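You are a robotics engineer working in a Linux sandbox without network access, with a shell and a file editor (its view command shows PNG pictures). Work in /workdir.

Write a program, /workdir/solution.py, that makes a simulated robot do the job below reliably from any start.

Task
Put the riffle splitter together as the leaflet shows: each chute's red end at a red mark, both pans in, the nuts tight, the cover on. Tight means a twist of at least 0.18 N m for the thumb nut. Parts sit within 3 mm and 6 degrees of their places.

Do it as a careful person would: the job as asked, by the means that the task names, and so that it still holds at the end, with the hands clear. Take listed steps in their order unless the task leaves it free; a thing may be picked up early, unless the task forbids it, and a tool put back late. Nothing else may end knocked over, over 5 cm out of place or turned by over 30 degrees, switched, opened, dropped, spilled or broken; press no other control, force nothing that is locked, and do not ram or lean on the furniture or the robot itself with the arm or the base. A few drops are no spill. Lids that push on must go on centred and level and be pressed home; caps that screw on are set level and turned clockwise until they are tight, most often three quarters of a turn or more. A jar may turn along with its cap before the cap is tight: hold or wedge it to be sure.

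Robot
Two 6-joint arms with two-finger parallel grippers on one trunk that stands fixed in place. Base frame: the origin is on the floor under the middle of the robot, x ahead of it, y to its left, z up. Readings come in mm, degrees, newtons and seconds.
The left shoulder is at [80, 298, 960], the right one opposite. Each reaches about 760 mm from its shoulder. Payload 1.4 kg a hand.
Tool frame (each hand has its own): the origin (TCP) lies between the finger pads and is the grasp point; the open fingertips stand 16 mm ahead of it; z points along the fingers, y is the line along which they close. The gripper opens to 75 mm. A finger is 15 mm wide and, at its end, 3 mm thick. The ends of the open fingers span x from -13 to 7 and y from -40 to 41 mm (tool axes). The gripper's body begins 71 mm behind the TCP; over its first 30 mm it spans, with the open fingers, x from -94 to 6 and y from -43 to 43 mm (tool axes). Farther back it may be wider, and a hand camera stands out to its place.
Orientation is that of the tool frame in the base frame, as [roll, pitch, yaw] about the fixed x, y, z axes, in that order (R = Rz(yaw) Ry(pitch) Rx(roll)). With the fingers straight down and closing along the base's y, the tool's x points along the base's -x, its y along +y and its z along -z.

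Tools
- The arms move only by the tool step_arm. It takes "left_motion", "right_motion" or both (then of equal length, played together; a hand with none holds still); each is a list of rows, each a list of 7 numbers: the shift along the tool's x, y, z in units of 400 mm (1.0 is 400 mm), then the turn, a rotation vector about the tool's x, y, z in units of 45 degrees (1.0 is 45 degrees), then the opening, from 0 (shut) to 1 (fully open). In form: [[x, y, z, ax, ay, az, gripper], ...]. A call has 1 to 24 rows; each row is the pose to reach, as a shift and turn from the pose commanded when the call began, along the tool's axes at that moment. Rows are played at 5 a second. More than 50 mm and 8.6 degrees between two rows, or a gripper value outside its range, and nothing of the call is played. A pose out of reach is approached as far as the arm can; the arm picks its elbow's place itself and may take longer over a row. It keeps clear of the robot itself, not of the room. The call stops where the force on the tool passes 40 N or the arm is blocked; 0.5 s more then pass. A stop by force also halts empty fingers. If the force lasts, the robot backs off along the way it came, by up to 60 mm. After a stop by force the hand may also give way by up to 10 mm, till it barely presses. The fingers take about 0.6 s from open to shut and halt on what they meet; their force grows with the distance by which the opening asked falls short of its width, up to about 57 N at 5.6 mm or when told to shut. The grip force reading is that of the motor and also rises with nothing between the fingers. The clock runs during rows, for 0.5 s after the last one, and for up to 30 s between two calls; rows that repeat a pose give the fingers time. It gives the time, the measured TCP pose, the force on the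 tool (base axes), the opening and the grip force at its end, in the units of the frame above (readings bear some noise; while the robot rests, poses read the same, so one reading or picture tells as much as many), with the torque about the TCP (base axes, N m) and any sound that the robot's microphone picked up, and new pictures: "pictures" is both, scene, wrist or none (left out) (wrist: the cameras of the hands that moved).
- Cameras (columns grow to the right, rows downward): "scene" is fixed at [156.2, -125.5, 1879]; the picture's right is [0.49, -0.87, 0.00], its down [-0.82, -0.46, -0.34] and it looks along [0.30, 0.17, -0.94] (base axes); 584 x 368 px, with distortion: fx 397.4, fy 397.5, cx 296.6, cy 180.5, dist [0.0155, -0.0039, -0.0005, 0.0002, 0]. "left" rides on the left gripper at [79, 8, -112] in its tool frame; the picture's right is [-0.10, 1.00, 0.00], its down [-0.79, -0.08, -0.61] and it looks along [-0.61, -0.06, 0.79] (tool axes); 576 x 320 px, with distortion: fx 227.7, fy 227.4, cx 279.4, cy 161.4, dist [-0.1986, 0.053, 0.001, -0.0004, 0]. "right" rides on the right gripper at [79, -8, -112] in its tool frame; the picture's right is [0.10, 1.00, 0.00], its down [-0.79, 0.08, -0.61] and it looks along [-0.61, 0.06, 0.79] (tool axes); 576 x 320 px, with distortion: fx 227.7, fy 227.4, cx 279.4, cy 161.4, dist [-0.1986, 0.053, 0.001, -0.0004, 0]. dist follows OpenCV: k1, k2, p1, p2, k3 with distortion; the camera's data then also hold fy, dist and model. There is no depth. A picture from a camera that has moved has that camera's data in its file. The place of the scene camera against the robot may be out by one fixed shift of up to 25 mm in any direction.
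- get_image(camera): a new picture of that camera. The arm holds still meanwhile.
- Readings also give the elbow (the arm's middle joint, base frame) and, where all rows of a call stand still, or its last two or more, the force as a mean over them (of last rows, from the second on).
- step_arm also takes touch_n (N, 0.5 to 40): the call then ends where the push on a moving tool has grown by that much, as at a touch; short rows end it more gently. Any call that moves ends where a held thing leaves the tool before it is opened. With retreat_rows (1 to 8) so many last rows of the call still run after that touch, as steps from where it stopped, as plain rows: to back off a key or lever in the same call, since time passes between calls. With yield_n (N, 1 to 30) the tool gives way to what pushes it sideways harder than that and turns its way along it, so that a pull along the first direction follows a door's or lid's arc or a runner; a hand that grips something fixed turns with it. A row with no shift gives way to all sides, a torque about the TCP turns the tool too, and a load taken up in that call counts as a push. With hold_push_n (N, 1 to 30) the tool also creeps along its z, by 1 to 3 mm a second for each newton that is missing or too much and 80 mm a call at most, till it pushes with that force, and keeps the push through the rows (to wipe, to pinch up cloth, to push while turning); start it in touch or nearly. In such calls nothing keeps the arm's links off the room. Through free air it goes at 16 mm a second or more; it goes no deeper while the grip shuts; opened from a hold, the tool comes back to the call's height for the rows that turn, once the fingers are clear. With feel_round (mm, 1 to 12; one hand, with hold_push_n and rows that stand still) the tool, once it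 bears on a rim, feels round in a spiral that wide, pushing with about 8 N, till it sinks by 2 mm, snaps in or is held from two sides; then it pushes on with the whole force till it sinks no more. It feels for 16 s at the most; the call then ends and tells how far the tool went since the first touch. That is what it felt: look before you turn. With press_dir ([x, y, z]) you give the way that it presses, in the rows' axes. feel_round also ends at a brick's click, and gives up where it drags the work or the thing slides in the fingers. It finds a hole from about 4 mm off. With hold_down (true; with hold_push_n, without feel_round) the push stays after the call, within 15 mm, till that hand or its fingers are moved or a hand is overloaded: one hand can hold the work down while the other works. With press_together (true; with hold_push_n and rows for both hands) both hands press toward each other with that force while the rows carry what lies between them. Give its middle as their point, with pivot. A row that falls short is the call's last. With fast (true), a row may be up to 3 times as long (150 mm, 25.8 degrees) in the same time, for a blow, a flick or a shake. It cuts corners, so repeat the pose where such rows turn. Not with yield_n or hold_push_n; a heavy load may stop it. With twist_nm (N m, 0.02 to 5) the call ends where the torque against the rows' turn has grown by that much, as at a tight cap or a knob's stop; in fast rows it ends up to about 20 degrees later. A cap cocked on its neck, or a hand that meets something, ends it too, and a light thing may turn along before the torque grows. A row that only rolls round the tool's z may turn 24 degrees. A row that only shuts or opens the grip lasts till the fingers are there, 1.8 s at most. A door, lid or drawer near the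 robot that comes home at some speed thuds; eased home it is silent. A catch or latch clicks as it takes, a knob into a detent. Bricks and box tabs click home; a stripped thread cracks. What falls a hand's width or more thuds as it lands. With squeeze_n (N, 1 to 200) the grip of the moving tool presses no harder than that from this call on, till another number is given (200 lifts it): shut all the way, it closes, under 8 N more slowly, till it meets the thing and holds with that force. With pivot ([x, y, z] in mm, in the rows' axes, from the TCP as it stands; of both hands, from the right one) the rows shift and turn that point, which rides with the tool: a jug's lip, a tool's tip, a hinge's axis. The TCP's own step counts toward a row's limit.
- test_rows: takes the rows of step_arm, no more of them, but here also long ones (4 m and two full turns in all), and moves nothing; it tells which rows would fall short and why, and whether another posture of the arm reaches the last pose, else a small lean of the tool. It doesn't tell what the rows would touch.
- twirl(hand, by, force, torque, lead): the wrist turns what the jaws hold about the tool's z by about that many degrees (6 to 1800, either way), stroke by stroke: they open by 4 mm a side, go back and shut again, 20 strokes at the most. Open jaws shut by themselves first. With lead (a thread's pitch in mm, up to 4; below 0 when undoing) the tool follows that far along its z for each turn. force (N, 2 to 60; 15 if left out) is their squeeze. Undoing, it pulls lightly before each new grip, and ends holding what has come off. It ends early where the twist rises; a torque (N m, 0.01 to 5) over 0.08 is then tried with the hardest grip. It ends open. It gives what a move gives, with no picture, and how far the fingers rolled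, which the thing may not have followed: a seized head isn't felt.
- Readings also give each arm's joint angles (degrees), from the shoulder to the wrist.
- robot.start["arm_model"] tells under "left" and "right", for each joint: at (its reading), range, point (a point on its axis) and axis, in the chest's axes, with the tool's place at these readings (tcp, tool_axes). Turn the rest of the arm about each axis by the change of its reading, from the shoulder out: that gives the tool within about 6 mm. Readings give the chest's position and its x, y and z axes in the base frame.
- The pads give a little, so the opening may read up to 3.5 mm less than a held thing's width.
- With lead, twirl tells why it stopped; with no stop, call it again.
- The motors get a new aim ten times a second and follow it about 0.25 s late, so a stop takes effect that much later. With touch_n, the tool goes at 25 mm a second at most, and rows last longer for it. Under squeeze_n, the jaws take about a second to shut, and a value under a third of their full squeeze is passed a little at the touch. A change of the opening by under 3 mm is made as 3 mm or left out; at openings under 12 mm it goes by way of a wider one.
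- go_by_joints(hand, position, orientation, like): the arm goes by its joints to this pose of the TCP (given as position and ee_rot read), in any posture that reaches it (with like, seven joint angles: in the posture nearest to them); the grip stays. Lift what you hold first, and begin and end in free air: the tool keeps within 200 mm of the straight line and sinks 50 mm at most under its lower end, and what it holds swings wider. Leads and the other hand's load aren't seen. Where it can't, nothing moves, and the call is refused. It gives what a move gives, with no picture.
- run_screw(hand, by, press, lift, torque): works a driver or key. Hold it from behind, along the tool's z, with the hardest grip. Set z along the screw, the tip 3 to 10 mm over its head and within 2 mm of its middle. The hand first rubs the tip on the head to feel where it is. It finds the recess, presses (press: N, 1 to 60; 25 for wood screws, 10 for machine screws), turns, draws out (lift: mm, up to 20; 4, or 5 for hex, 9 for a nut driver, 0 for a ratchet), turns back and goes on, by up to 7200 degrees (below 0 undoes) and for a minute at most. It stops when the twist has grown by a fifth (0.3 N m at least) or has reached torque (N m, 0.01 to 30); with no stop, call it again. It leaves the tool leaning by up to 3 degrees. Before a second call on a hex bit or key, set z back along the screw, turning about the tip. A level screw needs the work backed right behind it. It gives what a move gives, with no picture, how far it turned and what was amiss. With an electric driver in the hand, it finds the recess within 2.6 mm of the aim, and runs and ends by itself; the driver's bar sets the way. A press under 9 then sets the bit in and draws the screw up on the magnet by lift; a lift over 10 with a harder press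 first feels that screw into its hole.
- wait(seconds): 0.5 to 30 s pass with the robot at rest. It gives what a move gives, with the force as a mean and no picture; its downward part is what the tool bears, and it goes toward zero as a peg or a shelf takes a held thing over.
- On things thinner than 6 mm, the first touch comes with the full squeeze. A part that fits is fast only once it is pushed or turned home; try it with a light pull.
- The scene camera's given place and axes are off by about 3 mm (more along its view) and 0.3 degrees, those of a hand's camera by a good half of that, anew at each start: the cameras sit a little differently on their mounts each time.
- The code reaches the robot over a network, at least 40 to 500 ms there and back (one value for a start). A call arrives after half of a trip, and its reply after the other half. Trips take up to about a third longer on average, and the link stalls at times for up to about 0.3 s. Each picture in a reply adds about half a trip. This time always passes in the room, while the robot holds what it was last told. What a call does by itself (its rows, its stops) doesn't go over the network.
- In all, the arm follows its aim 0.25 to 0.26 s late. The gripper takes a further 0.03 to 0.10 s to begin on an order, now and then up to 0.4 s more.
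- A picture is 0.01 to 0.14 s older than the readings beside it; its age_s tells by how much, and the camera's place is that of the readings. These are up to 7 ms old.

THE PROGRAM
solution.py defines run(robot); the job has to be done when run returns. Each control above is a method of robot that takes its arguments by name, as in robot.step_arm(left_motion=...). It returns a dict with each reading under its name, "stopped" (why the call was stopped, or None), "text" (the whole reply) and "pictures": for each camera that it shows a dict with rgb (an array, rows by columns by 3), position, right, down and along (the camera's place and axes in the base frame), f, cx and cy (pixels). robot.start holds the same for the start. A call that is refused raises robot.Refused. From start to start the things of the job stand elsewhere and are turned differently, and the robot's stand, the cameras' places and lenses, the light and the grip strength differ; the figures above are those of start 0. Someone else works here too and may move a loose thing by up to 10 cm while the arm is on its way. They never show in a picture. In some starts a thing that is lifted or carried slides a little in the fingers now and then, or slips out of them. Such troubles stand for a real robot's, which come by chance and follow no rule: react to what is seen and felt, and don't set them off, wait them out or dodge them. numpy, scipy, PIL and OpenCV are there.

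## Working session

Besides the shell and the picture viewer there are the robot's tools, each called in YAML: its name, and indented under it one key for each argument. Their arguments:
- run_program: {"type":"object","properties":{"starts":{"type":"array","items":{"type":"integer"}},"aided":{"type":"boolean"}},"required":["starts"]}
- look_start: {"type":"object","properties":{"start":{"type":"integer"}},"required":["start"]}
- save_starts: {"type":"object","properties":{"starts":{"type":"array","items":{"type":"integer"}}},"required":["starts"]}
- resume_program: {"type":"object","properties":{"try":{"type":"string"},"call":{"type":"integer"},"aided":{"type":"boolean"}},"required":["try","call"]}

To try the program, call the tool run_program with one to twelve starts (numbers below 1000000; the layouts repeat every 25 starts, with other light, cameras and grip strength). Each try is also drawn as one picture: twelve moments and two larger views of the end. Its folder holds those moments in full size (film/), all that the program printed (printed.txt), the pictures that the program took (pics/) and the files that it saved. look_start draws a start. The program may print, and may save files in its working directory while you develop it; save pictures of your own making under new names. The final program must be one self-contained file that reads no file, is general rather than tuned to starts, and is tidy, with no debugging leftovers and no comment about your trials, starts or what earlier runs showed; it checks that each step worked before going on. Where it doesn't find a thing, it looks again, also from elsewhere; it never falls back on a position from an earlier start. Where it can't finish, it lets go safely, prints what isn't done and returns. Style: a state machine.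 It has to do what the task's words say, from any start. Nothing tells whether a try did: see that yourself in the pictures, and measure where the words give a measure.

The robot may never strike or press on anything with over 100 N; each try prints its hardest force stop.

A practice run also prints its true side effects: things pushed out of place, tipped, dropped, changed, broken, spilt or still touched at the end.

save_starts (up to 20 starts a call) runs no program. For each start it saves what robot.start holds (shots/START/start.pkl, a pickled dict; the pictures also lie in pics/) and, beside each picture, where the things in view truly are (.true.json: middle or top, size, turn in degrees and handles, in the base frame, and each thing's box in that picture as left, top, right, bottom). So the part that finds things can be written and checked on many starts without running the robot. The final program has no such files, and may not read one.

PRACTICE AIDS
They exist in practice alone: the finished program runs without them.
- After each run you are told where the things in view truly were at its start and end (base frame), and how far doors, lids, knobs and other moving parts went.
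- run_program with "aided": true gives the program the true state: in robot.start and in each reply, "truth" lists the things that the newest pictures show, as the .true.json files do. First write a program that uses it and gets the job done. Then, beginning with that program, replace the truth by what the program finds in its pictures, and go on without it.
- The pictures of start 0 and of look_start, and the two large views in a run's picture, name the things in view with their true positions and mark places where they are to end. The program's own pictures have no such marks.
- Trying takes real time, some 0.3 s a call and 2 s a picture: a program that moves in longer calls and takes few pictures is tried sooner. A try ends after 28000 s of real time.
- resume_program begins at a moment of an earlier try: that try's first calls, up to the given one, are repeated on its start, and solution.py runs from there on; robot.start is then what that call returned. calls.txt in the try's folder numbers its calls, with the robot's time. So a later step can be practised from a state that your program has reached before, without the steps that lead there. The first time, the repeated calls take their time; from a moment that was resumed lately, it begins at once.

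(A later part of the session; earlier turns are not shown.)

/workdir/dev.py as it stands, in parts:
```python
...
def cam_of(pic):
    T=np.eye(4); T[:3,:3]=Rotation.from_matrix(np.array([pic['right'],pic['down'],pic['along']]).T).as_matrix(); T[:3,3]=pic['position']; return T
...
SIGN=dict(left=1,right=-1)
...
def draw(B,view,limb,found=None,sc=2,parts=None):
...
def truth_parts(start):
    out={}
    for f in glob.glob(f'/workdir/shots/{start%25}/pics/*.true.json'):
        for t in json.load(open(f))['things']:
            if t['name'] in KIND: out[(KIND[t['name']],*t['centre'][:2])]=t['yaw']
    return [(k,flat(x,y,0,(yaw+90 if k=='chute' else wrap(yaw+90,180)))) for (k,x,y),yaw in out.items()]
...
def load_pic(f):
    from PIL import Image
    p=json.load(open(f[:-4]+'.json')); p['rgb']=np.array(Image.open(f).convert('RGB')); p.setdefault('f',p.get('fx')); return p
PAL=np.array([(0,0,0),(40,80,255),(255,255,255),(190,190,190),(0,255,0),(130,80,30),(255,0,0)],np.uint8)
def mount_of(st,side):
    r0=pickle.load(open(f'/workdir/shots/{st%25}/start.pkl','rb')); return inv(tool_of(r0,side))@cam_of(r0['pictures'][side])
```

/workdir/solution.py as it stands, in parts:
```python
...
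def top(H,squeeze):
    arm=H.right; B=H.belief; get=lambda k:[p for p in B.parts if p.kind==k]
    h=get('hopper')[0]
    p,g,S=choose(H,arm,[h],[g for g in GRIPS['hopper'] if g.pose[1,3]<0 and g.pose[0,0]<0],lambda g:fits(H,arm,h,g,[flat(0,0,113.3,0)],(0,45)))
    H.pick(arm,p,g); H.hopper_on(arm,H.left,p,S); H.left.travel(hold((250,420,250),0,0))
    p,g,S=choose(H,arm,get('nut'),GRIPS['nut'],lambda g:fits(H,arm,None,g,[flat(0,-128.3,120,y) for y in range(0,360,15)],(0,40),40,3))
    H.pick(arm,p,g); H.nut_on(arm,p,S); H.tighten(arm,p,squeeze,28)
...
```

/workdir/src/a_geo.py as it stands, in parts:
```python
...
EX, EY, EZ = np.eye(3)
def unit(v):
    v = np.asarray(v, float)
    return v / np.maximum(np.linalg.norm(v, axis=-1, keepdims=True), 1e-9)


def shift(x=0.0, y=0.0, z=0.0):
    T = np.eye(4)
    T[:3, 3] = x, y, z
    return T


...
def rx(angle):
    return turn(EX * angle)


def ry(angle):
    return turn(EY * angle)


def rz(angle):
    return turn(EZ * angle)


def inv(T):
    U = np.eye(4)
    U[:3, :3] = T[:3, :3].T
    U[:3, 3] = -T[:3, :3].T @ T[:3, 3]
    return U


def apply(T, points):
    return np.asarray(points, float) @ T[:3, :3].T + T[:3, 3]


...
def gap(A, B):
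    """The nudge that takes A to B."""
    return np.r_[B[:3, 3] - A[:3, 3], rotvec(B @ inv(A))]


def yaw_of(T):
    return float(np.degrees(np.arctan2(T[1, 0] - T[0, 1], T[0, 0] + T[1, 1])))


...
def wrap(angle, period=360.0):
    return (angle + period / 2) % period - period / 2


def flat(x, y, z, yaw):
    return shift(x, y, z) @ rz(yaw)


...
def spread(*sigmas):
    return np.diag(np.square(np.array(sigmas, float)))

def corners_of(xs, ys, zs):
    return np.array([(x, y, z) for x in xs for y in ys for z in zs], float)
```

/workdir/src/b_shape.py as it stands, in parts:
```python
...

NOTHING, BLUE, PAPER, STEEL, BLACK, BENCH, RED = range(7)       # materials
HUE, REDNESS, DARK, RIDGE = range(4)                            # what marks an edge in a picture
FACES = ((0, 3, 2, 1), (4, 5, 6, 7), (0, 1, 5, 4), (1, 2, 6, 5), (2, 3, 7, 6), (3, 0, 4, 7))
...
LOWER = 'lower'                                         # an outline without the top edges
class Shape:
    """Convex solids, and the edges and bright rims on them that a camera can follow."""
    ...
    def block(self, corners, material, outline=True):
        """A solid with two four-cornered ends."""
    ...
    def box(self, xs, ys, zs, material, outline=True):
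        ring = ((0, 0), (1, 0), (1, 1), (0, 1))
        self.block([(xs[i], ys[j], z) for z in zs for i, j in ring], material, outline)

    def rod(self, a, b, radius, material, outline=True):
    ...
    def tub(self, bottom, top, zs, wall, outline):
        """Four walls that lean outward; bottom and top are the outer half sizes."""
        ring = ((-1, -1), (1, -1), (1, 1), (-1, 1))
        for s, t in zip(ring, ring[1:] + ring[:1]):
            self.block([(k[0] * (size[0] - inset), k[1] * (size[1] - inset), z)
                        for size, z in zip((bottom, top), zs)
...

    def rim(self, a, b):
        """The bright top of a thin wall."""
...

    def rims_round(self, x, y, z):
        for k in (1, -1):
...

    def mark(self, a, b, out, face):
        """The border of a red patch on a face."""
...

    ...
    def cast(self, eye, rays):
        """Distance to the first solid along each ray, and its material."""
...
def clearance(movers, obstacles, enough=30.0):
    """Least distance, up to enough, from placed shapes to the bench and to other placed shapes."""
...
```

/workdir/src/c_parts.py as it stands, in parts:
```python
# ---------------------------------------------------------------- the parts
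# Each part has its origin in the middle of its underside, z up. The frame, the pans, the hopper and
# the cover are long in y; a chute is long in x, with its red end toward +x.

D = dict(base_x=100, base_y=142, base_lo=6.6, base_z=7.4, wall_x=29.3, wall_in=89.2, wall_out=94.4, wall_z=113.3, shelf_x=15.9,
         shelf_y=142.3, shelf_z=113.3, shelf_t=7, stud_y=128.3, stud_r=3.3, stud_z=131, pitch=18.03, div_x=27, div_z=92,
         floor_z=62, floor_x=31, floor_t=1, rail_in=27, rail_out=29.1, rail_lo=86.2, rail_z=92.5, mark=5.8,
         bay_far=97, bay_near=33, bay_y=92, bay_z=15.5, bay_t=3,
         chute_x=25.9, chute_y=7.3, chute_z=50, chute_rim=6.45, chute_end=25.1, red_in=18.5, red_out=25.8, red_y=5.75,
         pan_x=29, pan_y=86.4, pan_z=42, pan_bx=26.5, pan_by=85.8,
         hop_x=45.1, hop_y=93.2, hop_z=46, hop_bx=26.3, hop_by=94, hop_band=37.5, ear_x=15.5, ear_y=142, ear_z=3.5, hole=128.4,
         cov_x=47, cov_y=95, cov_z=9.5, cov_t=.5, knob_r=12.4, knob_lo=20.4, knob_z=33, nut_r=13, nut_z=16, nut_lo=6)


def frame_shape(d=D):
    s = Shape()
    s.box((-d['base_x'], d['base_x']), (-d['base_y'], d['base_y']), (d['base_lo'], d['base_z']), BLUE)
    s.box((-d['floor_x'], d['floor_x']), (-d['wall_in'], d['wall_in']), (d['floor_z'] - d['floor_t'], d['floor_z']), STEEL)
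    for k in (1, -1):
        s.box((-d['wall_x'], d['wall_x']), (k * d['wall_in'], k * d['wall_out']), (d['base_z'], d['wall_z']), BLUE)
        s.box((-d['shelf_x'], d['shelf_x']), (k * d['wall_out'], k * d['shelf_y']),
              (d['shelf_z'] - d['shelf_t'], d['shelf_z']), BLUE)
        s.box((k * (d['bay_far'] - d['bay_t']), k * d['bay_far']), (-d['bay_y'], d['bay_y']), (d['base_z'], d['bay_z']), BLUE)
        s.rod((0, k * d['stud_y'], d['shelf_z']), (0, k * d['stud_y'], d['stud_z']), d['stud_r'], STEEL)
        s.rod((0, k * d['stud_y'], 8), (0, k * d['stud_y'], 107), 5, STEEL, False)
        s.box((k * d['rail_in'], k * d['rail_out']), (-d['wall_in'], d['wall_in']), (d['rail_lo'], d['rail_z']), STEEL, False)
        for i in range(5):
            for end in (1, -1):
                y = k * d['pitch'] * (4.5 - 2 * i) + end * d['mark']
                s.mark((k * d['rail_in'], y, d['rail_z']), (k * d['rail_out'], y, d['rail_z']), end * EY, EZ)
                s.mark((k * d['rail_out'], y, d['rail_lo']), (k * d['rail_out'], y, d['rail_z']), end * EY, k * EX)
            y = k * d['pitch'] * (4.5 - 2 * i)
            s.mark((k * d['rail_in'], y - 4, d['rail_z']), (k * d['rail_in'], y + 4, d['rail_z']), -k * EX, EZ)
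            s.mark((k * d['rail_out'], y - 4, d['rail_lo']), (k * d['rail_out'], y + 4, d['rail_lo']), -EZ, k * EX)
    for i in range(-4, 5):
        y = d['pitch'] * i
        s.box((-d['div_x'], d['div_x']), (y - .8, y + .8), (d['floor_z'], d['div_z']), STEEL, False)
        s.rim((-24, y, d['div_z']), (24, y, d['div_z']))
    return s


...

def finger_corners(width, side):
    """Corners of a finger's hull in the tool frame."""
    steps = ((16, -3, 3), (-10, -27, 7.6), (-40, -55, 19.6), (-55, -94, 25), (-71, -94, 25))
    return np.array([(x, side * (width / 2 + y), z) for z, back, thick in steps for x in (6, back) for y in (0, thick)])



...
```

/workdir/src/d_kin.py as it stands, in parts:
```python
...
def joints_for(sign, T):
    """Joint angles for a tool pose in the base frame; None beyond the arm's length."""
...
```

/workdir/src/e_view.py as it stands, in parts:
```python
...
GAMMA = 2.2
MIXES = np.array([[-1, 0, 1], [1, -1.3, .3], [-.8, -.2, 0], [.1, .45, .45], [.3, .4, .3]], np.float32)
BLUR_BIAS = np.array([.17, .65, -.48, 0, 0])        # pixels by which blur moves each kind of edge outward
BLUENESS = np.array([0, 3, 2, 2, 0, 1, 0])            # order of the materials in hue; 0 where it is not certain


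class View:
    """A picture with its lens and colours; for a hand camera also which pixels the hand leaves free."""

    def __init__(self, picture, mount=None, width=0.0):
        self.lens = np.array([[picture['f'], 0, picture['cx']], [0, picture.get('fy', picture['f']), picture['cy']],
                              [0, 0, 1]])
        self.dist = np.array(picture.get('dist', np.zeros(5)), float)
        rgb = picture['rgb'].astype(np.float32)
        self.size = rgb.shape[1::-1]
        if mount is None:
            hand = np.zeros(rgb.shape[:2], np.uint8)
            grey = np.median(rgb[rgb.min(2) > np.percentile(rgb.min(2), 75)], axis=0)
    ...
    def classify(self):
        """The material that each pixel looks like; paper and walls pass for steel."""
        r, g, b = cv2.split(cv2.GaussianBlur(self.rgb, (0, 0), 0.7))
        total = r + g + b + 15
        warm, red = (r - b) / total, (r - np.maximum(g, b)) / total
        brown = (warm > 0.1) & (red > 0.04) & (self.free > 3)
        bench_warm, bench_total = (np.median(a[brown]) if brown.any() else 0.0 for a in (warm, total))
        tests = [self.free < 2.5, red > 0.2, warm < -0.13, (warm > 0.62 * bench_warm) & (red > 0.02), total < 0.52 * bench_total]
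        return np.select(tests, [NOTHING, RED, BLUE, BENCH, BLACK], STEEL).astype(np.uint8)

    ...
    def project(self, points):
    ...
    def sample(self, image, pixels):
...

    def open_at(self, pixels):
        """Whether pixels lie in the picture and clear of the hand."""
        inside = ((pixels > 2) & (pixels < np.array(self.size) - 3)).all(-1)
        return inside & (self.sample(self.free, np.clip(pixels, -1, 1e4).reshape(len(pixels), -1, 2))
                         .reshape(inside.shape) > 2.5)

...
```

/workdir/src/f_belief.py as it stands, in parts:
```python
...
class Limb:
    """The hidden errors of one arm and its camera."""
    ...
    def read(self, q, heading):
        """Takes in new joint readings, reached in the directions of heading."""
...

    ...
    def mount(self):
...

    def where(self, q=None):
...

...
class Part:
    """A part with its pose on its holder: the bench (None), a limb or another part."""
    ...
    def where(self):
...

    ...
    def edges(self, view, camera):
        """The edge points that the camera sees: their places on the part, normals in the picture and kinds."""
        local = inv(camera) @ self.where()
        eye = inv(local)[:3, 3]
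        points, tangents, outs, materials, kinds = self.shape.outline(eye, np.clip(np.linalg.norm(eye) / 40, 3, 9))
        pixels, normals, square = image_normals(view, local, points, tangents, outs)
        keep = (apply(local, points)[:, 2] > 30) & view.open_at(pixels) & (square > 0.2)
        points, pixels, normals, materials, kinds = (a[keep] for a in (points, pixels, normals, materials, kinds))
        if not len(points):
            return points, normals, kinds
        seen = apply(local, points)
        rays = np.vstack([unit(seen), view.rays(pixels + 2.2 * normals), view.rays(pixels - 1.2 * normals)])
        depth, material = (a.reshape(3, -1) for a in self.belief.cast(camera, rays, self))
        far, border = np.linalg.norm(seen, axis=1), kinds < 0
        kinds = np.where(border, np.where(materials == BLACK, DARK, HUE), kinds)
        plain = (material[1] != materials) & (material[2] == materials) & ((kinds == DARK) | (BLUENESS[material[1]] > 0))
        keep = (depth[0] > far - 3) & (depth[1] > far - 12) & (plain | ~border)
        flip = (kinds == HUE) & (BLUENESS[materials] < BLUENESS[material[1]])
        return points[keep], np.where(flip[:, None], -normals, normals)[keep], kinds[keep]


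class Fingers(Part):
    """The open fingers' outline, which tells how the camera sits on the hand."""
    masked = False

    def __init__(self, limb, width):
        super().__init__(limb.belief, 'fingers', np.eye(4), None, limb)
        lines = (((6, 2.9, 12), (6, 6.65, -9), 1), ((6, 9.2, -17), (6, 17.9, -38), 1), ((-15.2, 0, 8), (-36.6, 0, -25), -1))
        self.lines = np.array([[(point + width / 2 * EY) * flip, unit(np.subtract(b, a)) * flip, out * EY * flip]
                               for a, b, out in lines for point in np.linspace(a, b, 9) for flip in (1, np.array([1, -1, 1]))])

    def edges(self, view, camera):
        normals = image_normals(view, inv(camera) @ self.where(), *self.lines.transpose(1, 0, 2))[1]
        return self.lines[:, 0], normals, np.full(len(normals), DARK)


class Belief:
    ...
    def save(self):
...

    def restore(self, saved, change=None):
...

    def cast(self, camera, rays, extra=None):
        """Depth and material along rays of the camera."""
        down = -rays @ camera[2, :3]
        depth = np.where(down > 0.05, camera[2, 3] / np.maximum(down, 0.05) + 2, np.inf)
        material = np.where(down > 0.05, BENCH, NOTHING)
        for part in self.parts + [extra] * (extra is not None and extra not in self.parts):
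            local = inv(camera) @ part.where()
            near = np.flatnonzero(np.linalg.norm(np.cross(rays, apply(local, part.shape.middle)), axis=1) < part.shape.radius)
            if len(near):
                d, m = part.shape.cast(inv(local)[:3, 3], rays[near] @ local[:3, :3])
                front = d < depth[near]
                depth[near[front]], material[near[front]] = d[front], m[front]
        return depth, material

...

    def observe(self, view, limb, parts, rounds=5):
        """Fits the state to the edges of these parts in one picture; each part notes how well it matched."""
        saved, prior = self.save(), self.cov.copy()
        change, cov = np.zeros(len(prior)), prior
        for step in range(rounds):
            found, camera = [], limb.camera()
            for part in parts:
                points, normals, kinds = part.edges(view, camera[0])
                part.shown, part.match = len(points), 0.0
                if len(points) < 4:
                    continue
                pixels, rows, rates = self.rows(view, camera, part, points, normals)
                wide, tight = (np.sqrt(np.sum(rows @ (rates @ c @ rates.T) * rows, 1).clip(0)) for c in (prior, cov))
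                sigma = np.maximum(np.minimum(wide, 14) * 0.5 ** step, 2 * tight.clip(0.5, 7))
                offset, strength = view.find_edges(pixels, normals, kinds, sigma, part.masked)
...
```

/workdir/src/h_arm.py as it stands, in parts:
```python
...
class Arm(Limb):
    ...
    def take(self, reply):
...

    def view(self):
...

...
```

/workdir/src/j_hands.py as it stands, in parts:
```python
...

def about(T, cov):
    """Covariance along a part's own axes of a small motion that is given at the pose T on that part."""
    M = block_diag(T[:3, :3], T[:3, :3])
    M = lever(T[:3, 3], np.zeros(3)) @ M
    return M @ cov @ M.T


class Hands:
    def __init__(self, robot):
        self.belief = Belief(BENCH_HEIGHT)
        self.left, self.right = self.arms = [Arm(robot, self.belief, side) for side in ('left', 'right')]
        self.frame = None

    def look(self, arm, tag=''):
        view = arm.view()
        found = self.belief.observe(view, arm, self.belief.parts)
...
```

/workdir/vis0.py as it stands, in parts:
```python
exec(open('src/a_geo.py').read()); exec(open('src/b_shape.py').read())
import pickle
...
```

View /workdir/tmp/a.png

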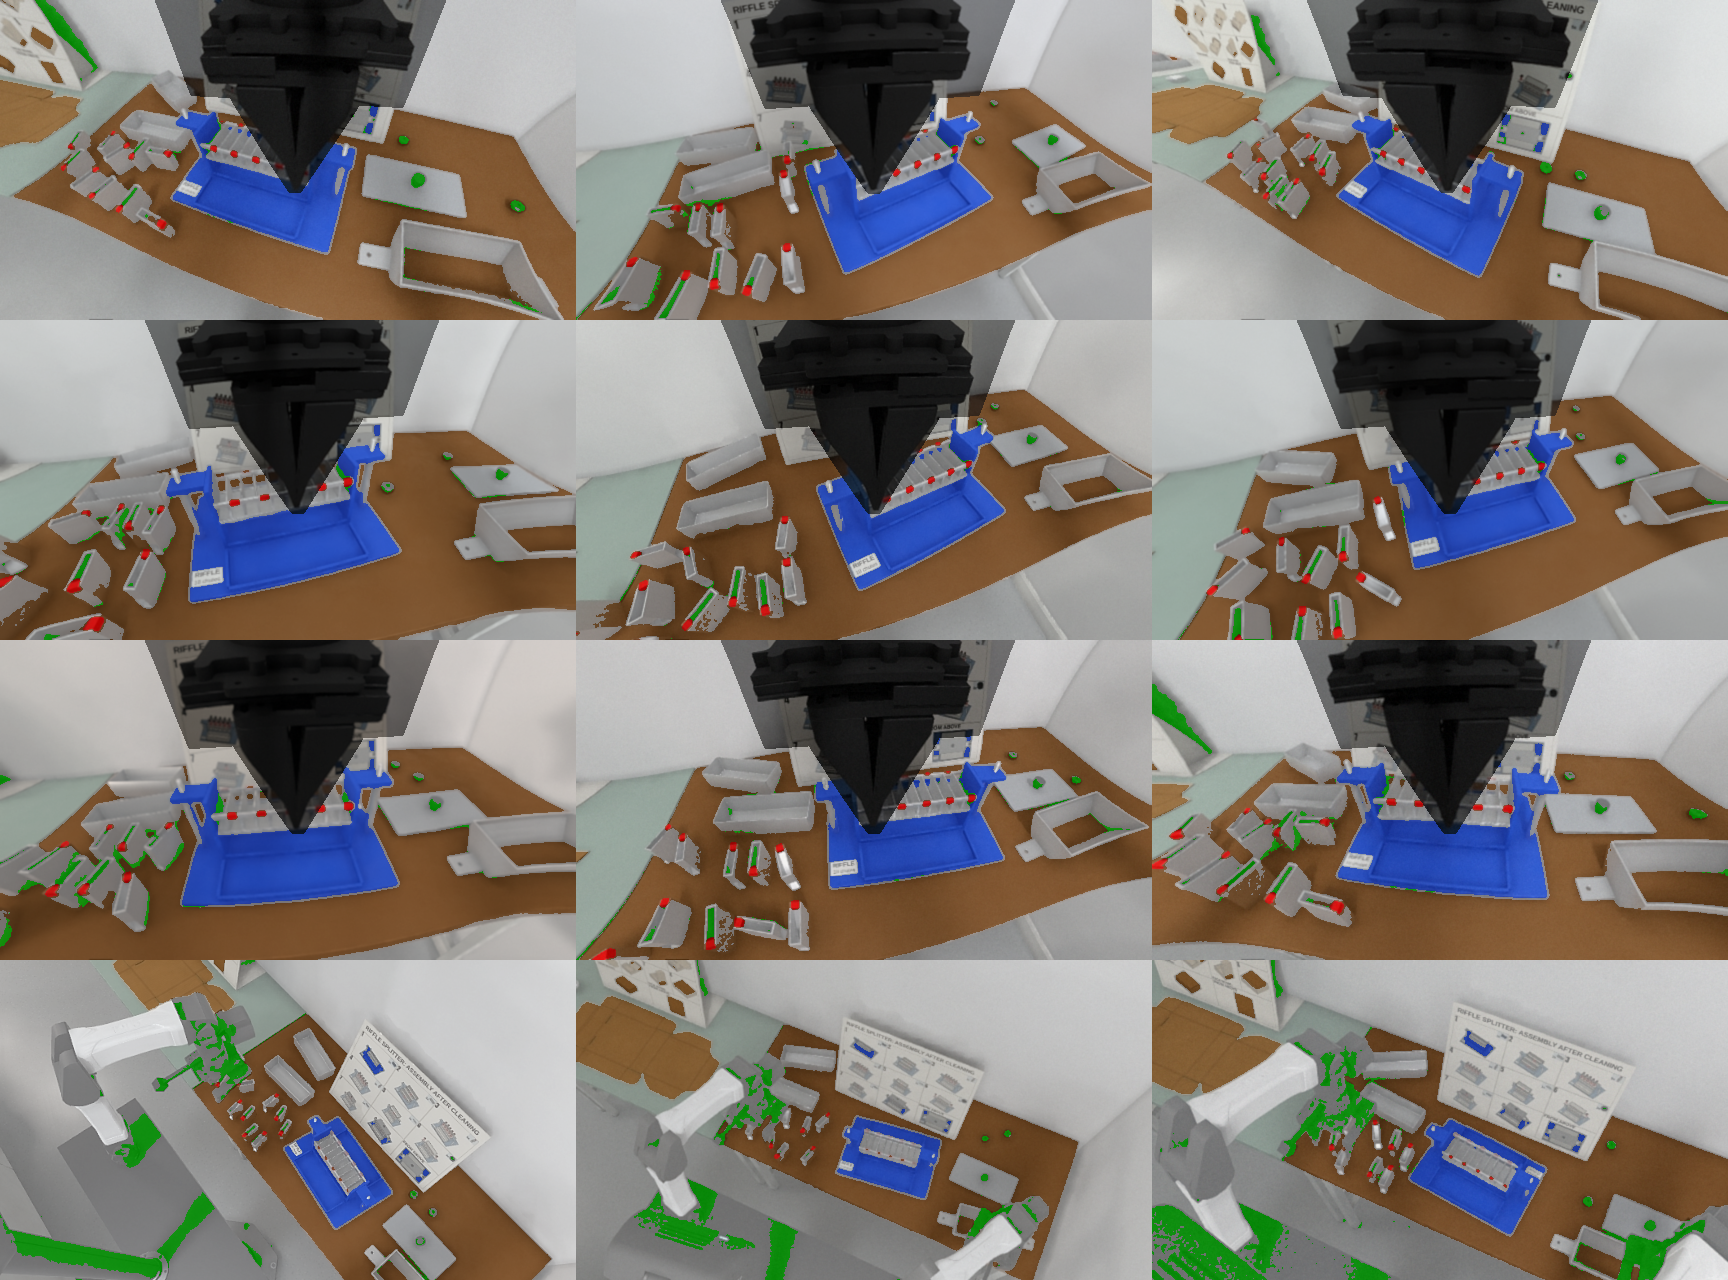

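```bash
cd /workdir; python3 - <<'E'
p='src/b_shape.py'; s=open(p).read()
s=s.replace("NOTHING, BLUE, PAPER, STEEL, BLACK, BENCH, RED = range(7)       # materials\nHUE, REDNESS, DARK, RIDGE = range(4)                            #","NOTHING, BLUE, STEEL, BLACK, BENCH, RED = range(6)      # materials\nHUE, REDNESS, DARK, RIDGE = range(4)                    #")
open(p,'w').write(s)
p='src/e_view.py'; s=open(p).read()
s=s.replace("BLUENESS = np.array([0, 3, 2, 2, 0, 1, 0])","BLUENESS = np.array([0, 3, 2, 0, 1, 0])   ")
s=s.replace("[.1, .45, .45], [.3, .4, .3]], np.float32)","[.1, .45, .45]], np.float32)").replace("[.17, .65, -.48, 0, 0])   ","[.17, .65, -.48, 0])      ")
s=s.replace("total < 0.52 * bench_total","total < 0.7 * bench_total")
s=s.replace('''    def open_at(self''','''    def material_at(self, pixels):
        return cv2.remap(self.materials, pixels.astype(np.float32), None, cv2.INTER_NEAREST)

    def open_at(self''')
open(p,'w').write(s)

p='src/c_parts.py'; s=open(p).read()
tail=s[s.index('def finger_corners'):]
head='''
# ---------------------------------------------------------------- the parts
# Each part has its origin in the middle of its underside, z up. The frame, the pans, the hopper and
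# the cover are long in y; a chute is long in x, with its red end toward +x.

COUNTS = dict(hopper=1, cover=1, pan=2, chute=10, nut=2)
PLATE_TOP, RIM_TOP, SLOT_FLOOR, RAIL_TOP, SHELF_TOP, STUD_TOP = 7.4, 15.5, 62.0, 92.5, 113.3, 131.0
SLOT_PITCH, BAY_X, STUD_Y = 18.03, 61.2, 128.3
LABEL = (-72, 112, PLATE_TOP)
CHUTE_END, PAN_END = 26.0, 87.0                   # half lengths
NUT_SEAT, NUT_LOOSE, COVER_SEAT = 117.4, 123.3, 151.3


def frame_shape():
    s = Shape()
    s.box((-100, 100), (-142, 142), (6.6, PLATE_TOP), BLUE)
    s.box((-30, 30), (-89.2, 89.2), (SLOT_FLOOR - 1, SLOT_FLOOR), STEEL)
    for k in (1, -1):
        s.box((-29.3, 29.3), (k * 89.2, k * 94.4), (PLATE_TOP, SHELF_TOP), BLUE)
        s.box((-15.9, 15.9), (k * 94.4, k * 142.3), (SHELF_TOP - 7, SHELF_TOP), BLUE)
        s.box((k * 93, k * 97), (-93, 93), (PLATE_TOP, RIM_TOP), BLUE)
        s.box((-93, 93), (k * 89, k * 93), (PLATE_TOP, RIM_TOP), BLUE, False)
        s.rod((0, k * STUD_Y, SHELF_TOP), (0, k * STUD_Y, STUD_TOP), 3.3, STEEL)
        s.rod((0, k * STUD_Y, 8), (0, k * STUD_Y, 107), 5, STEEL, False)
        inner, outer, low = k * 27, k * 29.1, 86.2
        s.box((inner, outer), (-89.2, 89.2), (low, RAIL_TOP), STEEL, False)
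        for y in k * SLOT_PITCH * np.arange(4.5, -4, -2):
            for end in (1, -1):
                s.mark((inner, y + end * 5.8, RAIL_TOP), (outer, y + end * 5.8, RAIL_TOP), end * EY, EZ)
                s.mark((outer, y + end * 5.8, low), (outer, y + end * 5.8, RAIL_TOP), end * EY, k * EX)
            s.mark((inner, y - 4, RAIL_TOP), (inner, y + 4, RAIL_TOP), -k * EX, EZ)
            s.mark((outer, y - 4, low), (outer, y + 4, low), -EZ, k * EX)
    for y in SLOT_PITCH * np.arange(-4, 5):
        s.box((-27, 27), (y - .8, y + .8), (SLOT_FLOOR, 92), STEEL, False)
        s.rim((-24, y, 92), (24, y, 92))
    return s


def chute_shape():
    s = Shape()
    s.box((-25.9, 25.9), (-7.3, 7.3), (0, 50), STEEL, LOWER)
    s.box((18.5, 26), (-5.75, 5.75), (42.5, 50.1), RED, False)
    for k in (1, -1):
        s.rim((-24, k * 6.45, 50), (16, k * 6.45, 50))
        s.mark((19, k * 5.75, 50), (25.5, k * 5.75, 50), k * EY, EZ)
    s.mark((18.5, -4.5, 50), (18.5, 4.5, 50), -EX, EZ)
    s.mark((25.8, -4.5, 50), (25.8, 4.5, 50), EX, EZ)
    s.rim((-25.1, -4.5, 50), (-25.1, 4.5, 50))
    return s


def pan_shape():
    s = Shape()
    s.tub((26.5, 85.8), (29.6, PAN_END), (0, 42), 1.2, LOWER)
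    s.box((-26.5, 26.5), (-85.8, 85.8), (0, 1), STEEL, False)
    s.rims_round(29, 86.4, 42)
    return s


def hopper_shape():
    s = Shape()
    s.tub((26.3, 94), (46.1, 94.2), (0, 37.5), 2, LOWER)
    s.tub((46.1, 94.2), (46.1, 94.2), (37.5, 46), 2, False)
    for k in (1, -1):
        s.box((-15.5, 15.5), (k * 94, k * 142), (0, 3.8), STEEL)
    s.rims_round(45.1, 93.2, 46)
    return s


def cover_shape():
    s = Shape()
    s.box((-47, 47), (-95, 95), (9, 9.5), STEEL)
    s.rod((0, 0, 20.4), (0, 0, 33), 12.4, BLACK)
    s.rod((0, 0, 9.5), (0, 0, 20.4), 6, BLACK, False)
    s.box((-42, 42), (-90, 90), (0, 9), STEEL, False)
    return s


def nut_shape():
    s = Shape()
    s.rod((0, 0, 6), (0, 0, 16), 13, BLACK)
    s.rod((0, 0, 0), (0, 0, 6), 7, BLACK, False)
    return s


def leaflet_shape():
    """The leaflet leans back; its origin is the middle of its foot."""
    s = Shape(60)
    s.block([(x, y, z) for z, near in ((0, 0), (280, 101)) for x, y in ((near, -210), (110, -210), (110, 210), (near, 210))],
            STEEL, False)
    s.edges.append((np.array([0., -205, 0]), np.array([0., 205, 0]), -EX, -EZ, STEEL))
    for y in (210., -210.):
        s.edges.append((np.array([0, y, 0]), np.array([29, y, 80]), -EX, np.sign(y) * EY, STEEL))
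    return s


SHAPES = dict(frame=frame_shape(), chute=chute_shape(), pan=pan_shape(), hopper=hopper_shape(), cover=cover_shape(),
              nut=nut_shape(), leaflet=leaflet_shape())


'''
open(p,'w').write(head+tail.replace('\n\n\n\n','\n\n\n'))

p='src/f_belief.py'; s=open(p).read()
s=s.replace('''    def cast(self, camera, rays, extra=None):
        """Depth and material along rays of the camera."""''','''    def cast(self, camera, rays, parts):
        """Depth and material along rays of the camera, with these parts on the bench."""''')
s=s.replace("for part in self.parts + [extra] * (extra is not None and extra not in self.parts):","for part in parts:")
s=s.replace("self.belief.cast(camera, rays, self))","self.belief.cast(camera, rays, self.belief.parts))")
s=s.replace('''

class Fingers(Part):''','''
    def support(self, view, camera):
        """For each colour that the part brings into the picture, the share of its pixels that do show it."""
        seen = apply(inv(camera) @ self.where(), self.shape.skin)
        pixels = view.project(seen[seen[:, 2] > 0.5 * np.linalg.norm(seen, axis=1)]).clip(0, view.size)
        if len(pixels) < len(seen) / 3:
            return {}
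        pixels = np.stack(np.meshgrid(*np.linspace(pixels.min(0), pixels.max(0), 44).T), -1)
        shown, area = view.material_at(pixels).ravel(), np.prod(pixels[1, 1] - pixels[0, 0])
        rays, others = view.rays(pixels), [part for part in self.belief.parts if part is not self]
        (behind, plain), (depth, own) = (self.belief.cast(camera, rays, parts) for parts in (others, [self]))
        counts = (depth < behind) & (shown != NOTHING) & (plain != NOTHING) & (COLOUR[own] != COLOUR[plain])
        chosen = {colour: counts & (COLOUR[own] == colour) for colour in (BLUE, STEEL, RED)}
        return {colour: float(np.mean(COLOUR[shown[these]] == colour)) for colour, these in chosen.items()
                if these.sum() * area > (14 if colour == RED else 60)}


class Fingers(Part):''')
s=s.replace('''    def observe(self''','''    def align(self, view, limb, frame):
        """Brings the frame's blue roughly onto the blue of a picture, from farther off than its edges would be found."""
        pixels = np.stack(np.meshgrid(*[np.arange(0., size, 4) for size in view.size]), -1)
        blue = cv2.copyMakeBorder(np.float32([0, 1, -1, -1, -1, 0])[view.material_at(pixels)], *[25] * 4, cv2.BORDER_CONSTANT)
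        for _ in range(2):
            camera = limb.camera()
            drawn = self.cast(camera[0], view.rays(pixels), [frame])[1].reshape(pixels.shape[:2]) == BLUE
            scores = cv2.matchTemplate(blue, drawn.astype(np.float32), cv2.TM_CCORR)
            miss = 4.0 * (np.array(cv2.minMaxLoc(scores)[3]) - 25)
            _, rows, rates = self.rows(view, camera, frame, np.tile([-30, 0, 20], (2, 1)), np.eye(2))
            rows = rows @ rates
            gain = self.cov @ rows.T @ np.linalg.inv(rows @ self.cov @ rows.T + spread(2, 2))
            self.restore(self.save(), gain @ miss)

    def observe(self''')
open(p,'w').write(s)
p='src/e_view.py'; s=open(p).read()
s=s.replace("\n\n\nclass View","\nCOLOUR = np.array([NOTHING, BLUE, STEEL, STEEL, BENCH, RED])     # black and steel are both grey\n\n\nclass View"); open(p,'w').write(s)
p='dev.py'; s=open(p).read()
s=s.replace("(40,80,255),(255,255,255),","(40,80,255),"); open(p,'w').write(s)
E
cat > src/f_find.py <<'E'


# ---------------------------------------------------------------- finding things
# Pictures are laid onto a grid on the bench top. A part shows there by the outline of its top.

CELL, CORNER, CELLS = 2.0, np.array([100.0, -850.0]), (425, 850)
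GROUND = np.c_[np.indices(CELLS).reshape(2, -1).T * CELL + CORNER, np.zeros(np.prod(CELLS))]
ON_BENCH = spread(4, 4, .1, .1, .1, 3)

# A way to rest: the part's pose under the middle of its top, that top's outline and height, the materials
# that may show at the point anchor of the top, and the turns to try. Points in a plane are complex numbers.
Rest = namedtuple('Rest', 'pose outline height materials anchor yaws')


def oblong(x, y):
    """Points on a rectangle, and the doubled angles of their normals."""
    t, u = (np.linspace(-0.85, 0.85, int(np.clip(size / 4, 2, 8))) for size in (x, y))
    return np.r_[t * x + 1j * y, t * x - 1j * y, 1j * u * y + x, 1j * u * y - x], np.repeat([-1, 1], [2 * len(t), 2 * len(u)])


def circle(radius):
    ring = np.exp(2j * np.pi * np.arange(16) / 16)
    return radius * ring, ring ** 2


def lying(kind, turned, step=5):
    """The rest of a box-like part that has been turned over."""
    corners = apply(turned, [SHAPES[kind].low, SHAPES[kind].high])
    x, y, z = np.abs(corners[1] - corners[0]) / 2
    return Rest(shift(*(z * EZ - corners.mean(0))) @ turned, oblong(x, y), 2 * z, (STEEL, BLACK), 0, np.arange(0, 360, step))


HALF_TURN = np.arange(-90, 90, 2.5)
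UPRIGHT = dict(chute=Rest(np.eye(4), oblong(25.5, 6.5), 50, (RED,), 22, np.arange(0, 360, 5)),
               pan=Rest(np.eye(4), oblong(29, 86.4), 42, (STEEL, BLACK), 0, HALF_TURN),
               hopper=Rest(np.eye(4), oblong(45, 93), 46, (STEEL, BLACK), 45, np.arange(0, 360, 2.5)),
               cover=Rest(np.eye(4), oblong(47, 95), 9.5, (STEEL, BLACK), 0, HALF_TURN),
               nut=Rest(np.eye(4), circle(13), 14, (BLACK,), 0, [0]))
TOPPLED = dict(chute=[lying('chute', turned) for turned in (rx(90), rx(-90), ry(90), ry(-90))],
               pan=[lying('pan', turned, 2.5) for turned in (ry(90), rx(180))], hopper=[], cover=[], nut=[])


class Overview:
    """A picture as seen from straight above: the material in each cell, and the direction of its edges."""

    def __init__(self, view, camera):
        self.eye = camera[:3, 3]
        seen = apply(inv(camera), GROUND)
        far = np.linalg.norm(seen, axis=1)
        pixels = view.project(seen).clip(-9, 1e4).reshape(*CELLS, 2)
        steep = (seen[:, 2] > 0.5 * far) & (self.eye[2] > 0.42 * far)
        self.materials = view.material_at(pixels) * (steep.reshape(CELLS) & view.open_at(pixels))
        colours = np.log(view.sample(cv2.GaussianBlur(view.rgb, (0, 0), 0.6), pixels) + 8)
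        slope = sum(way * cv2.Sobel(colours, -1, *order, scale=1 / 8) for way, order in ((1, (0, 1)), (1j, (1, 0))))
        field = np.mean(slope * slope, axis=2) * (self.materials != NOTHING)
        field /= np.abs(field) + 0.03 ** 2
        self.field = cv2.GaussianBlur(field.real, (0, 0), 0.7) + 1j * cv2.GaussianBlur(field.imag, (0, 0), 0.7)

    def guesses(self, rest, cells, level=0.0):
        """Poses of a part that has its anchor in one of these cells, best outline first, each with its score."""
        scale = self.eye[2] / (self.eye[2] - rest.height - level)
        points, normals = rest.outline
        scores = []
        for spin in np.exp(1j * np.radians(rest.yaws)):
            offsets = (points - rest.anchor) * spin * scale / CELL
            offsets = (offsets.real.round() * CELLS[1] + offsets.imag.round()).astype(int)
            found = self.field.take(cells[:, None] + offsets, mode='clip') * np.conj(normals * spin ** 2).astype(np.complex64)
            scores.append((found.real - 0.5 * np.abs(found.imag)).clip(-0.1).mean(1))
        scores, places = np.array(scores), self.eye[:2] + (GROUND[cells, :2] - self.eye[:2]) / scale
        while scores.size and scores.max() > 0.25:
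            i, j = np.unravel_index(scores.argmax(), scores.shape)
            yield scores[i, j], flat(*places[j], level, rest.yaws[i]) @ shift(-rest.anchor) @ rest.pose
            scores[np.ix_(np.abs(wrap(np.array(rest.yaws) - rest.yaws[i])) < 12, np.linalg.norm(places - places[j], axis=1) < 12)] = 0


def largest_patch(mask, closing):
    """Centre, half sizes and turn of the rectangle round the largest patch of cells; the turn is within 45 degrees."""
    mask = cv2.morphologyEx(mask.astype(np.uint8), cv2.MORPH_OPEN, np.ones((3, 3)))
    count, labels, stats, _ = cv2.connectedComponentsWithStats(cv2.morphologyEx(mask, cv2.MORPH_CLOSE, np.ones((closing, closing))))
    if count < 2:
        return None
    points = GROUND[labels.ravel() == 1 + stats[1:, cv2.CC_STAT_AREA].argmax(), :2]
    centre, size, angle = cv2.minAreaRect(points.astype(np.float32))
    yaw = wrap(angle, 90)
    return flat(*centre, 0, yaw), np.array(size if abs(wrap(angle - yaw, 180)) < 45 else size[::-1]) / 2


class Bench:
    """The bench top as far as it has been seen; walls are taken to stand behind it and at its right end."""

    def __init__(self):
        self.seen, self.bare = np.zeros(CELLS), np.zeros(CELLS)
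        self.pose, self.half = np.eye(4), np.zeros(2)

    def add(self, overview):
        self.seen += overview.materials != NOTHING
        self.bare += overview.materials == BENCH
        self.pose, self.half = largest_patch(self.bare > 0.4 * self.seen, 9) or (self.pose, self.half)

    def inside(self, points):
        """How far each point lies from the nearest edge."""
        return (self.half - np.abs(apply(inv(self.pose), points)[..., :2])).min(-1)

    def walls(self):
        s, (x, y) = Shape(5000), self.half
        s.box((x, x + 200), (-y - 200, y + 900), (0, 900), NOTHING, False)
        s.box((-x - 900, x), (-y - 200, -y), (0, 900), NOTHING, False)
        return s, self.pose

    def leaflet(self, frame):
        """The pose of the leaflet, whose foot hides the bench behind the frame."""
        bare = ((self.bare > 0) * 2.0 - 1) * (self.seen > 0)
        ys = np.linspace(-205, 205, 42)
        points = np.vstack([corners_of((-3, -9), ys, (0,)), corners_of((3, 9, 60), ys, (0,)), corners_of((0, 6), (-216, -222, 216, 222), (0,)),
                            corners_of((3, 9), (-204, -198, 198, 204), (0,))])
        signs = np.repeat([1, -1, 2, -2], [84, 126, 8, 8])
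        places = apply(frame, corners_of(np.arange(100, 260, 2), np.arange(-150, 150, 4), (0,)))
        best = []
        for yaw in yaw_of(self.pose) + np.arange(-12, 12.1, 1.5):
            cells = (((places[:, None] + apply(rz(yaw), points))[..., :2] - CORNER) / CELL).round().astype(int)
            scores = bare.take(cells @ (CELLS[1], 1), mode='clip') @ signs
            best.append((scores.max(), *places[scores.argmax()], yaw))
        return flat(*max(best)[1:])


def convincing(part, view, camera, share):
    shares = part.support(view, camera)
    return bool(shares) and min(shares.values()) > share and (RED in shares or part.kind != 'chute')


def detect(belief, bench, view, limb, overview, kind, rest, level=0.0):
    """Adds parts of a kind that rest in this way and that nothing known accounts for; returns them."""
    camera, added = limb.camera()[0], []
    lattice = np.zeros(CELLS, bool)
    step = 1 if len(rest.materials) == 1 else 2
    lattice[::step, ::step] = True
    cells = np.flatnonzero(lattice & np.isin(overview.materials, rest.materials))
    scale = 1 - (rest.height + level) / overview.eye[2]
    cells = cells[bench.inside(overview.eye + (GROUND[cells] - overview.eye) * scale) > -10]
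    expected = belief.cast(camera, unit(apply(inv(camera), GROUND[cells])), belief.parts)[1]
    cells = cells[~np.isin(expected, rest.materials)]
    for _, (score, pose) in zip(range(12 * COUNTS[kind]), overview.guesses(rest, cells, level)):
        others = [(part.shape, part.where()) for part in belief.parts]
        if sum(part.kind == kind for part in belief.parts) == COUNTS[kind]:
            break
        if (clearance([(SHAPES[kind], shift(z=1) @ pose)], others, 0) < -3
                or not convincing(Part(belief, kind, pose, None), view, camera, 0.4)):
            continue
        saved = belief.save()
        part = belief.add(kind, pose, about(inv(rest.pose), ON_BENCH))
        belief.observe(view, limb, [part])
        note('try', kind, round(score, 2), pose[:2, 3].round(), part.shown, round(part.match, 2), part.support(view, limb.camera()[0]))  # DEV
        if part.shown >= 10 and part.match > 0.5 and convincing(part, view, limb.camera()[0], 0.7):
            added.append(part)
        else:
            belief.restore(saved)
    return added
E
python3 - <<'E'
p='/workdir/src/j_hands.py'; s=open(p).read()
a=s.index('def about('); b=s.index('class Hands')
ab=s[a:b]; open(p,'w').write(s[:a]+s[b:])
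p='/workdir/src/a_geo.py'; s=open(p).read()
s=s.replace("def corners_of","\n"+ab+"def corners_of").rstrip()+'\n'; open(p,'w').write(s)
E
cat > t19.py <<'E'
exec(open('dev.py').read())
V=int(sys.argv[2]) if len(sys.argv)>2 else 0
def note(*a):
    if V: print(*a)
out=[]
for run in sys.argv[1].split(','):
    st=int(run.split('start')[1]); D=f'runs/{run}/pics/'; B=Belief(740.); TP=truth_parts(st)
    for side in SIGN: Limb(B,SIGN[side],mount_of(st,side))
    p=load_pic(D+'000_scene.png'); t=time.time(); ov=Overview(View(p),shift(z=-747)@cam_of(p)); T,half=largest_patch(ov.materials==BLUE,7)
    FT=[T for k,T in TP if k=='frame'][0]; print(run,'scene',gap(FT,T)[[0,1,5]],half,round(time.time()-t,2))
    F=B.add('frame',T,spread(20,20,.05,.05,.05,3)); bench=Bench()
    for L,side in zip(B.limbs,SIGN):
        for n,f in enumerate(sorted(glob.glob(D+f'*{side}.png'))[:4]):
            p=load_pic(f); q=joints_for(L.sign,cam_of(p)@inv(L.given_mount)); L.read(q,np.sign(q-L.q)); v=View(p,L.mount(),75*(n==0))
            if n==0: B.observe(v,L,[Fingers(L,75)]); continue
            t=time.time()
            if n==1: B.align(v,L,F)
            fo=B.observe(v,L,B.parts,8); ov=Overview(v,L.camera()[0]); bench.add(ov); t1=time.time()
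            for kind in COUNTS:
                if sum(p.kind==kind for p in B.parts)<COUNTS[kind]: detect(B,bench,v,L,ov,kind,UPRIGHT[kind])
            print(side,n,round(F.match,2),''.join(p.kind[:2].title() for p in B.parts),round(t1-t,1),round(time.time()-t1,1))
            if n==1 and side=='left' or n==3 and side=='right': out.append(cv2.resize(draw(B,v,L)[::-1,::-1],None,fx=.7,fy=.7,interpolation=cv2.INTER_AREA))
    t=time.time(); print('bench',bench.pose[:2,3],yaw_of(bench.pose),bench.half,'leaf',gap(np.eye(4),bench.leaflet(F.pose))[[0,1,5]],round(time.time()-t,1))
    C=FT@inv(F.pose); e=[]
    for p in B.parts:
        g=min((gap(T,C@p.pose) for k,T in TP if k==p.kind),key=lambda g:np.linalg.norm(g[:2])); e.append(f'{p.kind[:2]}{np.linalg.norm(g[:2]):.0f}/{wrap(g[5],360 if p.kind=="chute" else 180):.0f}')
    print(' '.join(e),'frame',gap(FT,F.pose)[[0,1,5]])
while len(out)%2: out.append(out[0]*0)
cv2.imwrite('tmp/a.png',np.vstack([np.hstack(out[i:i+2]) for i in range(0,len(out),2)])[...,::-1])
E
python3 t19.py 013_start0 1
```

```text
013_start0 scene [2.02 8.45 0.05] [ 98.31 154.85] 0.18
try hopper 0.77 [ 425. -288.] 131 0.69 {2: 0.983273596176822}
try cover 0.66 [ 564. -243.] 57 0.93 {2: 0.9978165938864629}
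try pan 0.61 [559. 308.] 96 0.54 {2: 0.9518599562363238}
try pan 0.45 [531. 304.] 92 0.34 {2: 0.639344262295082}
try pan 0.43 [710. 374.] 97 0.45 {2: 0.9178082191780822}
try pan 0.41 [440. 311.] 86 0.37 {2: 0.5810473815461347}
try pan 0.39 [447. 318.] 91 0.24 {2: 0.6213483146067416}
try pan 0.39 [503. 248.] 80 0.41 {2: 0.4390485629335976}
try pan 0.39 [496. 262.] 90 0.27 {2: 0.5075690115761353}
try pan 0.39 [664. 511.] 95 0.03 {2: 0.7095808383233533}
try pan 0.38 [496. 290.] 97 0.39 {2: 0.6981519507186859}
try pan 0.38 [664. 511.] 96 0.02 {2: 0.6978193146417445}
try pan 0.37 [528. 259.] 77 0.17 {2: 0.37254901960784315}
try pan 0.36 [472. 367.] 78 0.27 {2: 0.6098901098901099}
try pan 0.36 [475. 262.] 89 0.2 {2: 0.4767616191904048}
try pan 0.36 [440. 304.] 87 0.28 {2: 0.5860805860805861}
try pan 0.35 [440. 325.] 87 0.32 {2: 0.573921028466483}
try pan 0.35 [542. 308.] 88 0.31 {2: 0.4375}
try pan 0.35 [713. 224.] 44 0.39 {2: 0.7744874715261959}
try pan 0.35 [507. 304.] 87 0.2 {2: 0.7664907651715039}
try pan 0.35 [440. 308.] 86 0.37 {2: 0.5818930041152264}
try chute 0.68 [394. 348.] 31 0.48 {2: 0.7939453125, 5: 0.6470588235294118}
try chute 0.65 [372. 160.] 26 0.73 {2: 0.9141234918381831, 5: 0.9174311926605505}
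try chute 0.64 [386. 289.] 30 0.7 {2: 0.8866666666666667, 5: 0.9649122807017544}
try chute 0.62 [384. 223.] 33 0.61 {2: 0.8236914600550964, 5: 0.8582089552238806}
try chute 0.62 [491. 233.] 31 0.71 {2: 0.9043760129659644, 5: 0.9074074074074074}
try chute 0.62 [489. 285.] 26 0.69 {2: 0.8834080717488789, 5: 0.865979381443299}
try chute 0.61 [464. 326.] 31 0.52 {2: 0.9287190082644629, 5: 0.84375}
try chute 0.61 [419. 418.] 32 0.91 {2: 0.8746713409290097, 5: 0.9130434782608695}
try chute 0.55 [483. 376.] 27 0.63 {2: 0.9566993464052288, 5: 0.7567567567567568}
try chute 0.53 [473. 473.] 26 0.92 {2: 0.4566003616636528, 5: 0.9387755102040817}
try chute 0.43 [392. 344.] 33 0.3 {2: 0.7840451248992748, 5: 0.6666666666666666}
try chute 0.42 [393. 348.] 31 0.26 {2: 0.8245989304812834, 5: 0.45454545454545453}
try chute 0.28 [402. 324.] 14 0.21 {2: 0.6658354114713217, 5: 0.7}
try nut 0.53 [ 676. -222.] 16 1.0 {2: 0.509594882729211}
try nut 0.5 [ 563. -448.] 16 1.0 {2: 0.42867487328023174}
left 1 0.79 FrHoCoPaChChChChChChChCh 0.3 2.9
try pan 0.52 [715. 216.] 73 0.29 {2: 0.7634529147982063}
try pan 0.42 [715. 213.] 73 0.33 {2: 0.7626373626373626}
try pan 0.39 [670. 367.] 58 0.24 {2: 0.6159574468085106}
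try pan 0.36 [715. 202.] 74 0.08 {2: 0.7519553072625699}
try pan 0.35 [715. 168.] 66 0.08 {2: 0.8061336254107339}
try pan 0.35 [708. 370.] 68 0.31 {2: 0.9782608695652174}
try pan 0.35 [732. 151.] 99 0.15 {2: 0.8693353474320241}
try pan 0.34 [664. 353.] 60 0.12 {2: 0.5978835978835979}
try pan 0.34 [657. 158.] 68 0.24 {2: 0.72751677852349}
try pan 0.34 [715. 329.] 89 0.34 {2: 0.7737789203084833}
try pan 0.34 [715. 199.] 74 0.15 {2: 0.7549019607843137}
try pan 0.33 [732.  17.] 58 0.28 {2: 0.8736330498177399}
try pan 0.32 [715. 189.] 74 0.15 {2: 0.7588105726872246}
try pan 0.31 [712. 168.] 87 0.14 {2: 0.7974828375286042}
try pan 0.31 [657. 196.] 74 0.05 {2: 0.5073349633251834}
left 2 0.84 FrHoCoPaChChChChChChChCh 0.6 1.4
try pan 0.3 [583.  58.] 0 0.0 {2: 0.5985401459854015}
try pan 0.3 [644. 132.] 44 0.02 {2: 0.9285714285714286}
try pan 0.29 [631. 132.] 40 0.12 {2: 0.8295687885010267}
try pan 0.28 [637. 108.] 20 0.1 {2: 0.8793103448275862}
try pan 0.28 [593. 105.] 30 0.07 {2: 0.46635367762128327}
try chute 0.26 [401. 320.] 18 0.33 {2: 0.944, 5: 0.6170212765957447}
try chute 0.26 [392. 342.] 9 1.0 {2: 0.9716312056737588, 5: 0.8571428571428571}
try nut 0.54 [ 678. -220.] 11 1.0 {2: 0.6729428172942817}
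try nut 0.35 [426. 250.] 9 0.0 {}
try nut 0.31 [650. 123.] 0 0.0 {2: 0.5317460317460317}
try nut 0.28 [ 667. -211.] 10 0.9 {2: 0.6996699669966997}
try nut 0.27 [422. 326.] 7 0.0 {2: 0.5123674911660777}
left 3 0.83 FrHoCoPaChChChChChChChCh 0.6 1.2
try pan 0.34 [ 708. -156.] 47 0.38 {2: 0.6686893203883495}
try pan 0.32 [ 708. -125.] 33 0.18 {2: 0.6204986149584487}
try pan 0.32 [ 673. -177.] 64 0.23 {2: 0.4175209692451072}
try pan 0.29 [676. 342.] 81 0.3 {2: 0.8714107365792759}
try pan 0.29 [578. 486.] 81 0.07 {2: 0.554320987654321}
try chute 0.46 [393. 348.] 23 0.78 {2: 0.9250871080139372, 5: 0.9545454545454546}
try chute 0.41 [467. 473.] 26 0.62 {2: 0.758578431372549, 5: 0.5660377358490566}
try chute 0.31 [467. 470.] 24 0.58 {2: 0.7093908629441624, 5: 0.55}
try nut 0.53 [ 678. -220.] 16 1.0 {2: 0.5183423913043478}
try nut 0.5 [ 563. -445.] 15 0.8 {2: 0.6032531824611033}
right 1 0.84 FrHoCoPaChChChChChChChChCh 0.7 1.1
try pan 0.51 [650. -93.] 73 0.26 {2: 0.6477832512315271}
try pan 0.5 [667. -93.] 73 0.25 {2: 0.6807738814993954}
try pan 0.43 [708. -35.] 79 0.14 {2: 0.8288075560802833}
try pan 0.43 [708. -28.] 81 0.15 {2: 0.82063305978898}
try pan 0.42 [ 705. -148.] 72 0.19 {2: 0.6845637583892618}
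try pan 0.41 [691. -93.] 88 0.41 {2: 0.8456140350877193}
try pan 0.4 [725. -62.] 99 0.39 {2: 0.8665132336018412}
try pan 0.4 [ 705. -148.] 72 0.19 {2: 0.6903954802259887}
try pan 0.4 [ 667. -121.] 55 0.07 {2: 0.5232974910394266}
try pan 0.38 [ 708. -121.] 75 0.11 {2: 0.6670378619153675}
try pan 0.38 [705. -86.] 88 0.15 {2: 0.770193401592719}
try pan 0.38 [725. -93.] 88 0.25 {2: 0.8766310794780545}
try pan 0.37 [708. -21.] 79 0.09 {2: 0.7957497048406139}
try pan 0.36 [ 663. -100.] 74 0.24 {2: 0.675603217158177}
try pan 0.36 [705. -14.] 81 0.05 {2: 0.8484500574052812}
try pan 0.36 [ 722. -121.] 75 0.16 {2: 0.7111111111111111}
try nut 0.55 [ 678. -221.] 15 1.0 {2: 0.679771265189421}
try nut 0.28 [723. -86.] 15 0.6 {2: 1.0}
try nut 0.25 [731.  23.] 16 0.56 {2: 0.5350233488992662}
right 2 0.87 FrHoCoPaChChChChChChChChChNu 0.7 1.9
try pan 0.36 [712. -87.] 66 0.33 {2: 0.8316532258064516}
try pan 0.36 [648. -77.] 42 0.24 {2: 0.8137432188065099}
try pan 0.29 [621. 328.] 55 0.25 {2: 0.4795763993948563}
try pan 0.29 [688. -84.] 55 0.33 {2: 0.8175438596491228}
try pan 0.29 [ 682. -138.] 53 0.02 {2: 0.8051359516616314}
try pan 0.28 [587. -40.] 27 0.22 {2: 0.40939597315436244}
try pan 0.28 [574.   7.] 2 0.0 {2: 0.4887640449438202}
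try nut 0.55 [ 678. -220.] 11 1.0 {2: 0.6752688172043011}
try nut 0.33 [ 667. -214.] 11 1.0 {2: 0.6773940345368917}
try nut 0.33 [426. 250.] 7 0.0 {}
right 3 0.79 FrHoCoPaChChChChChChChChChNu 0.8 1.1
bench [562.21  -2.87] -0.6760253906249999 [239.98 528.41] leaf [670.07  26.65  -0.68] 0.8
fr0/0 ho4/0 co3/1 pa2/1 ch2/0 ch2/-0 ch2/1 ch1/1 ch1/1 ch2/2 ch4/1 ch3/1 ch2/1 nu141/-25 frame [ 5.17 -1.4  -1.  ]
```

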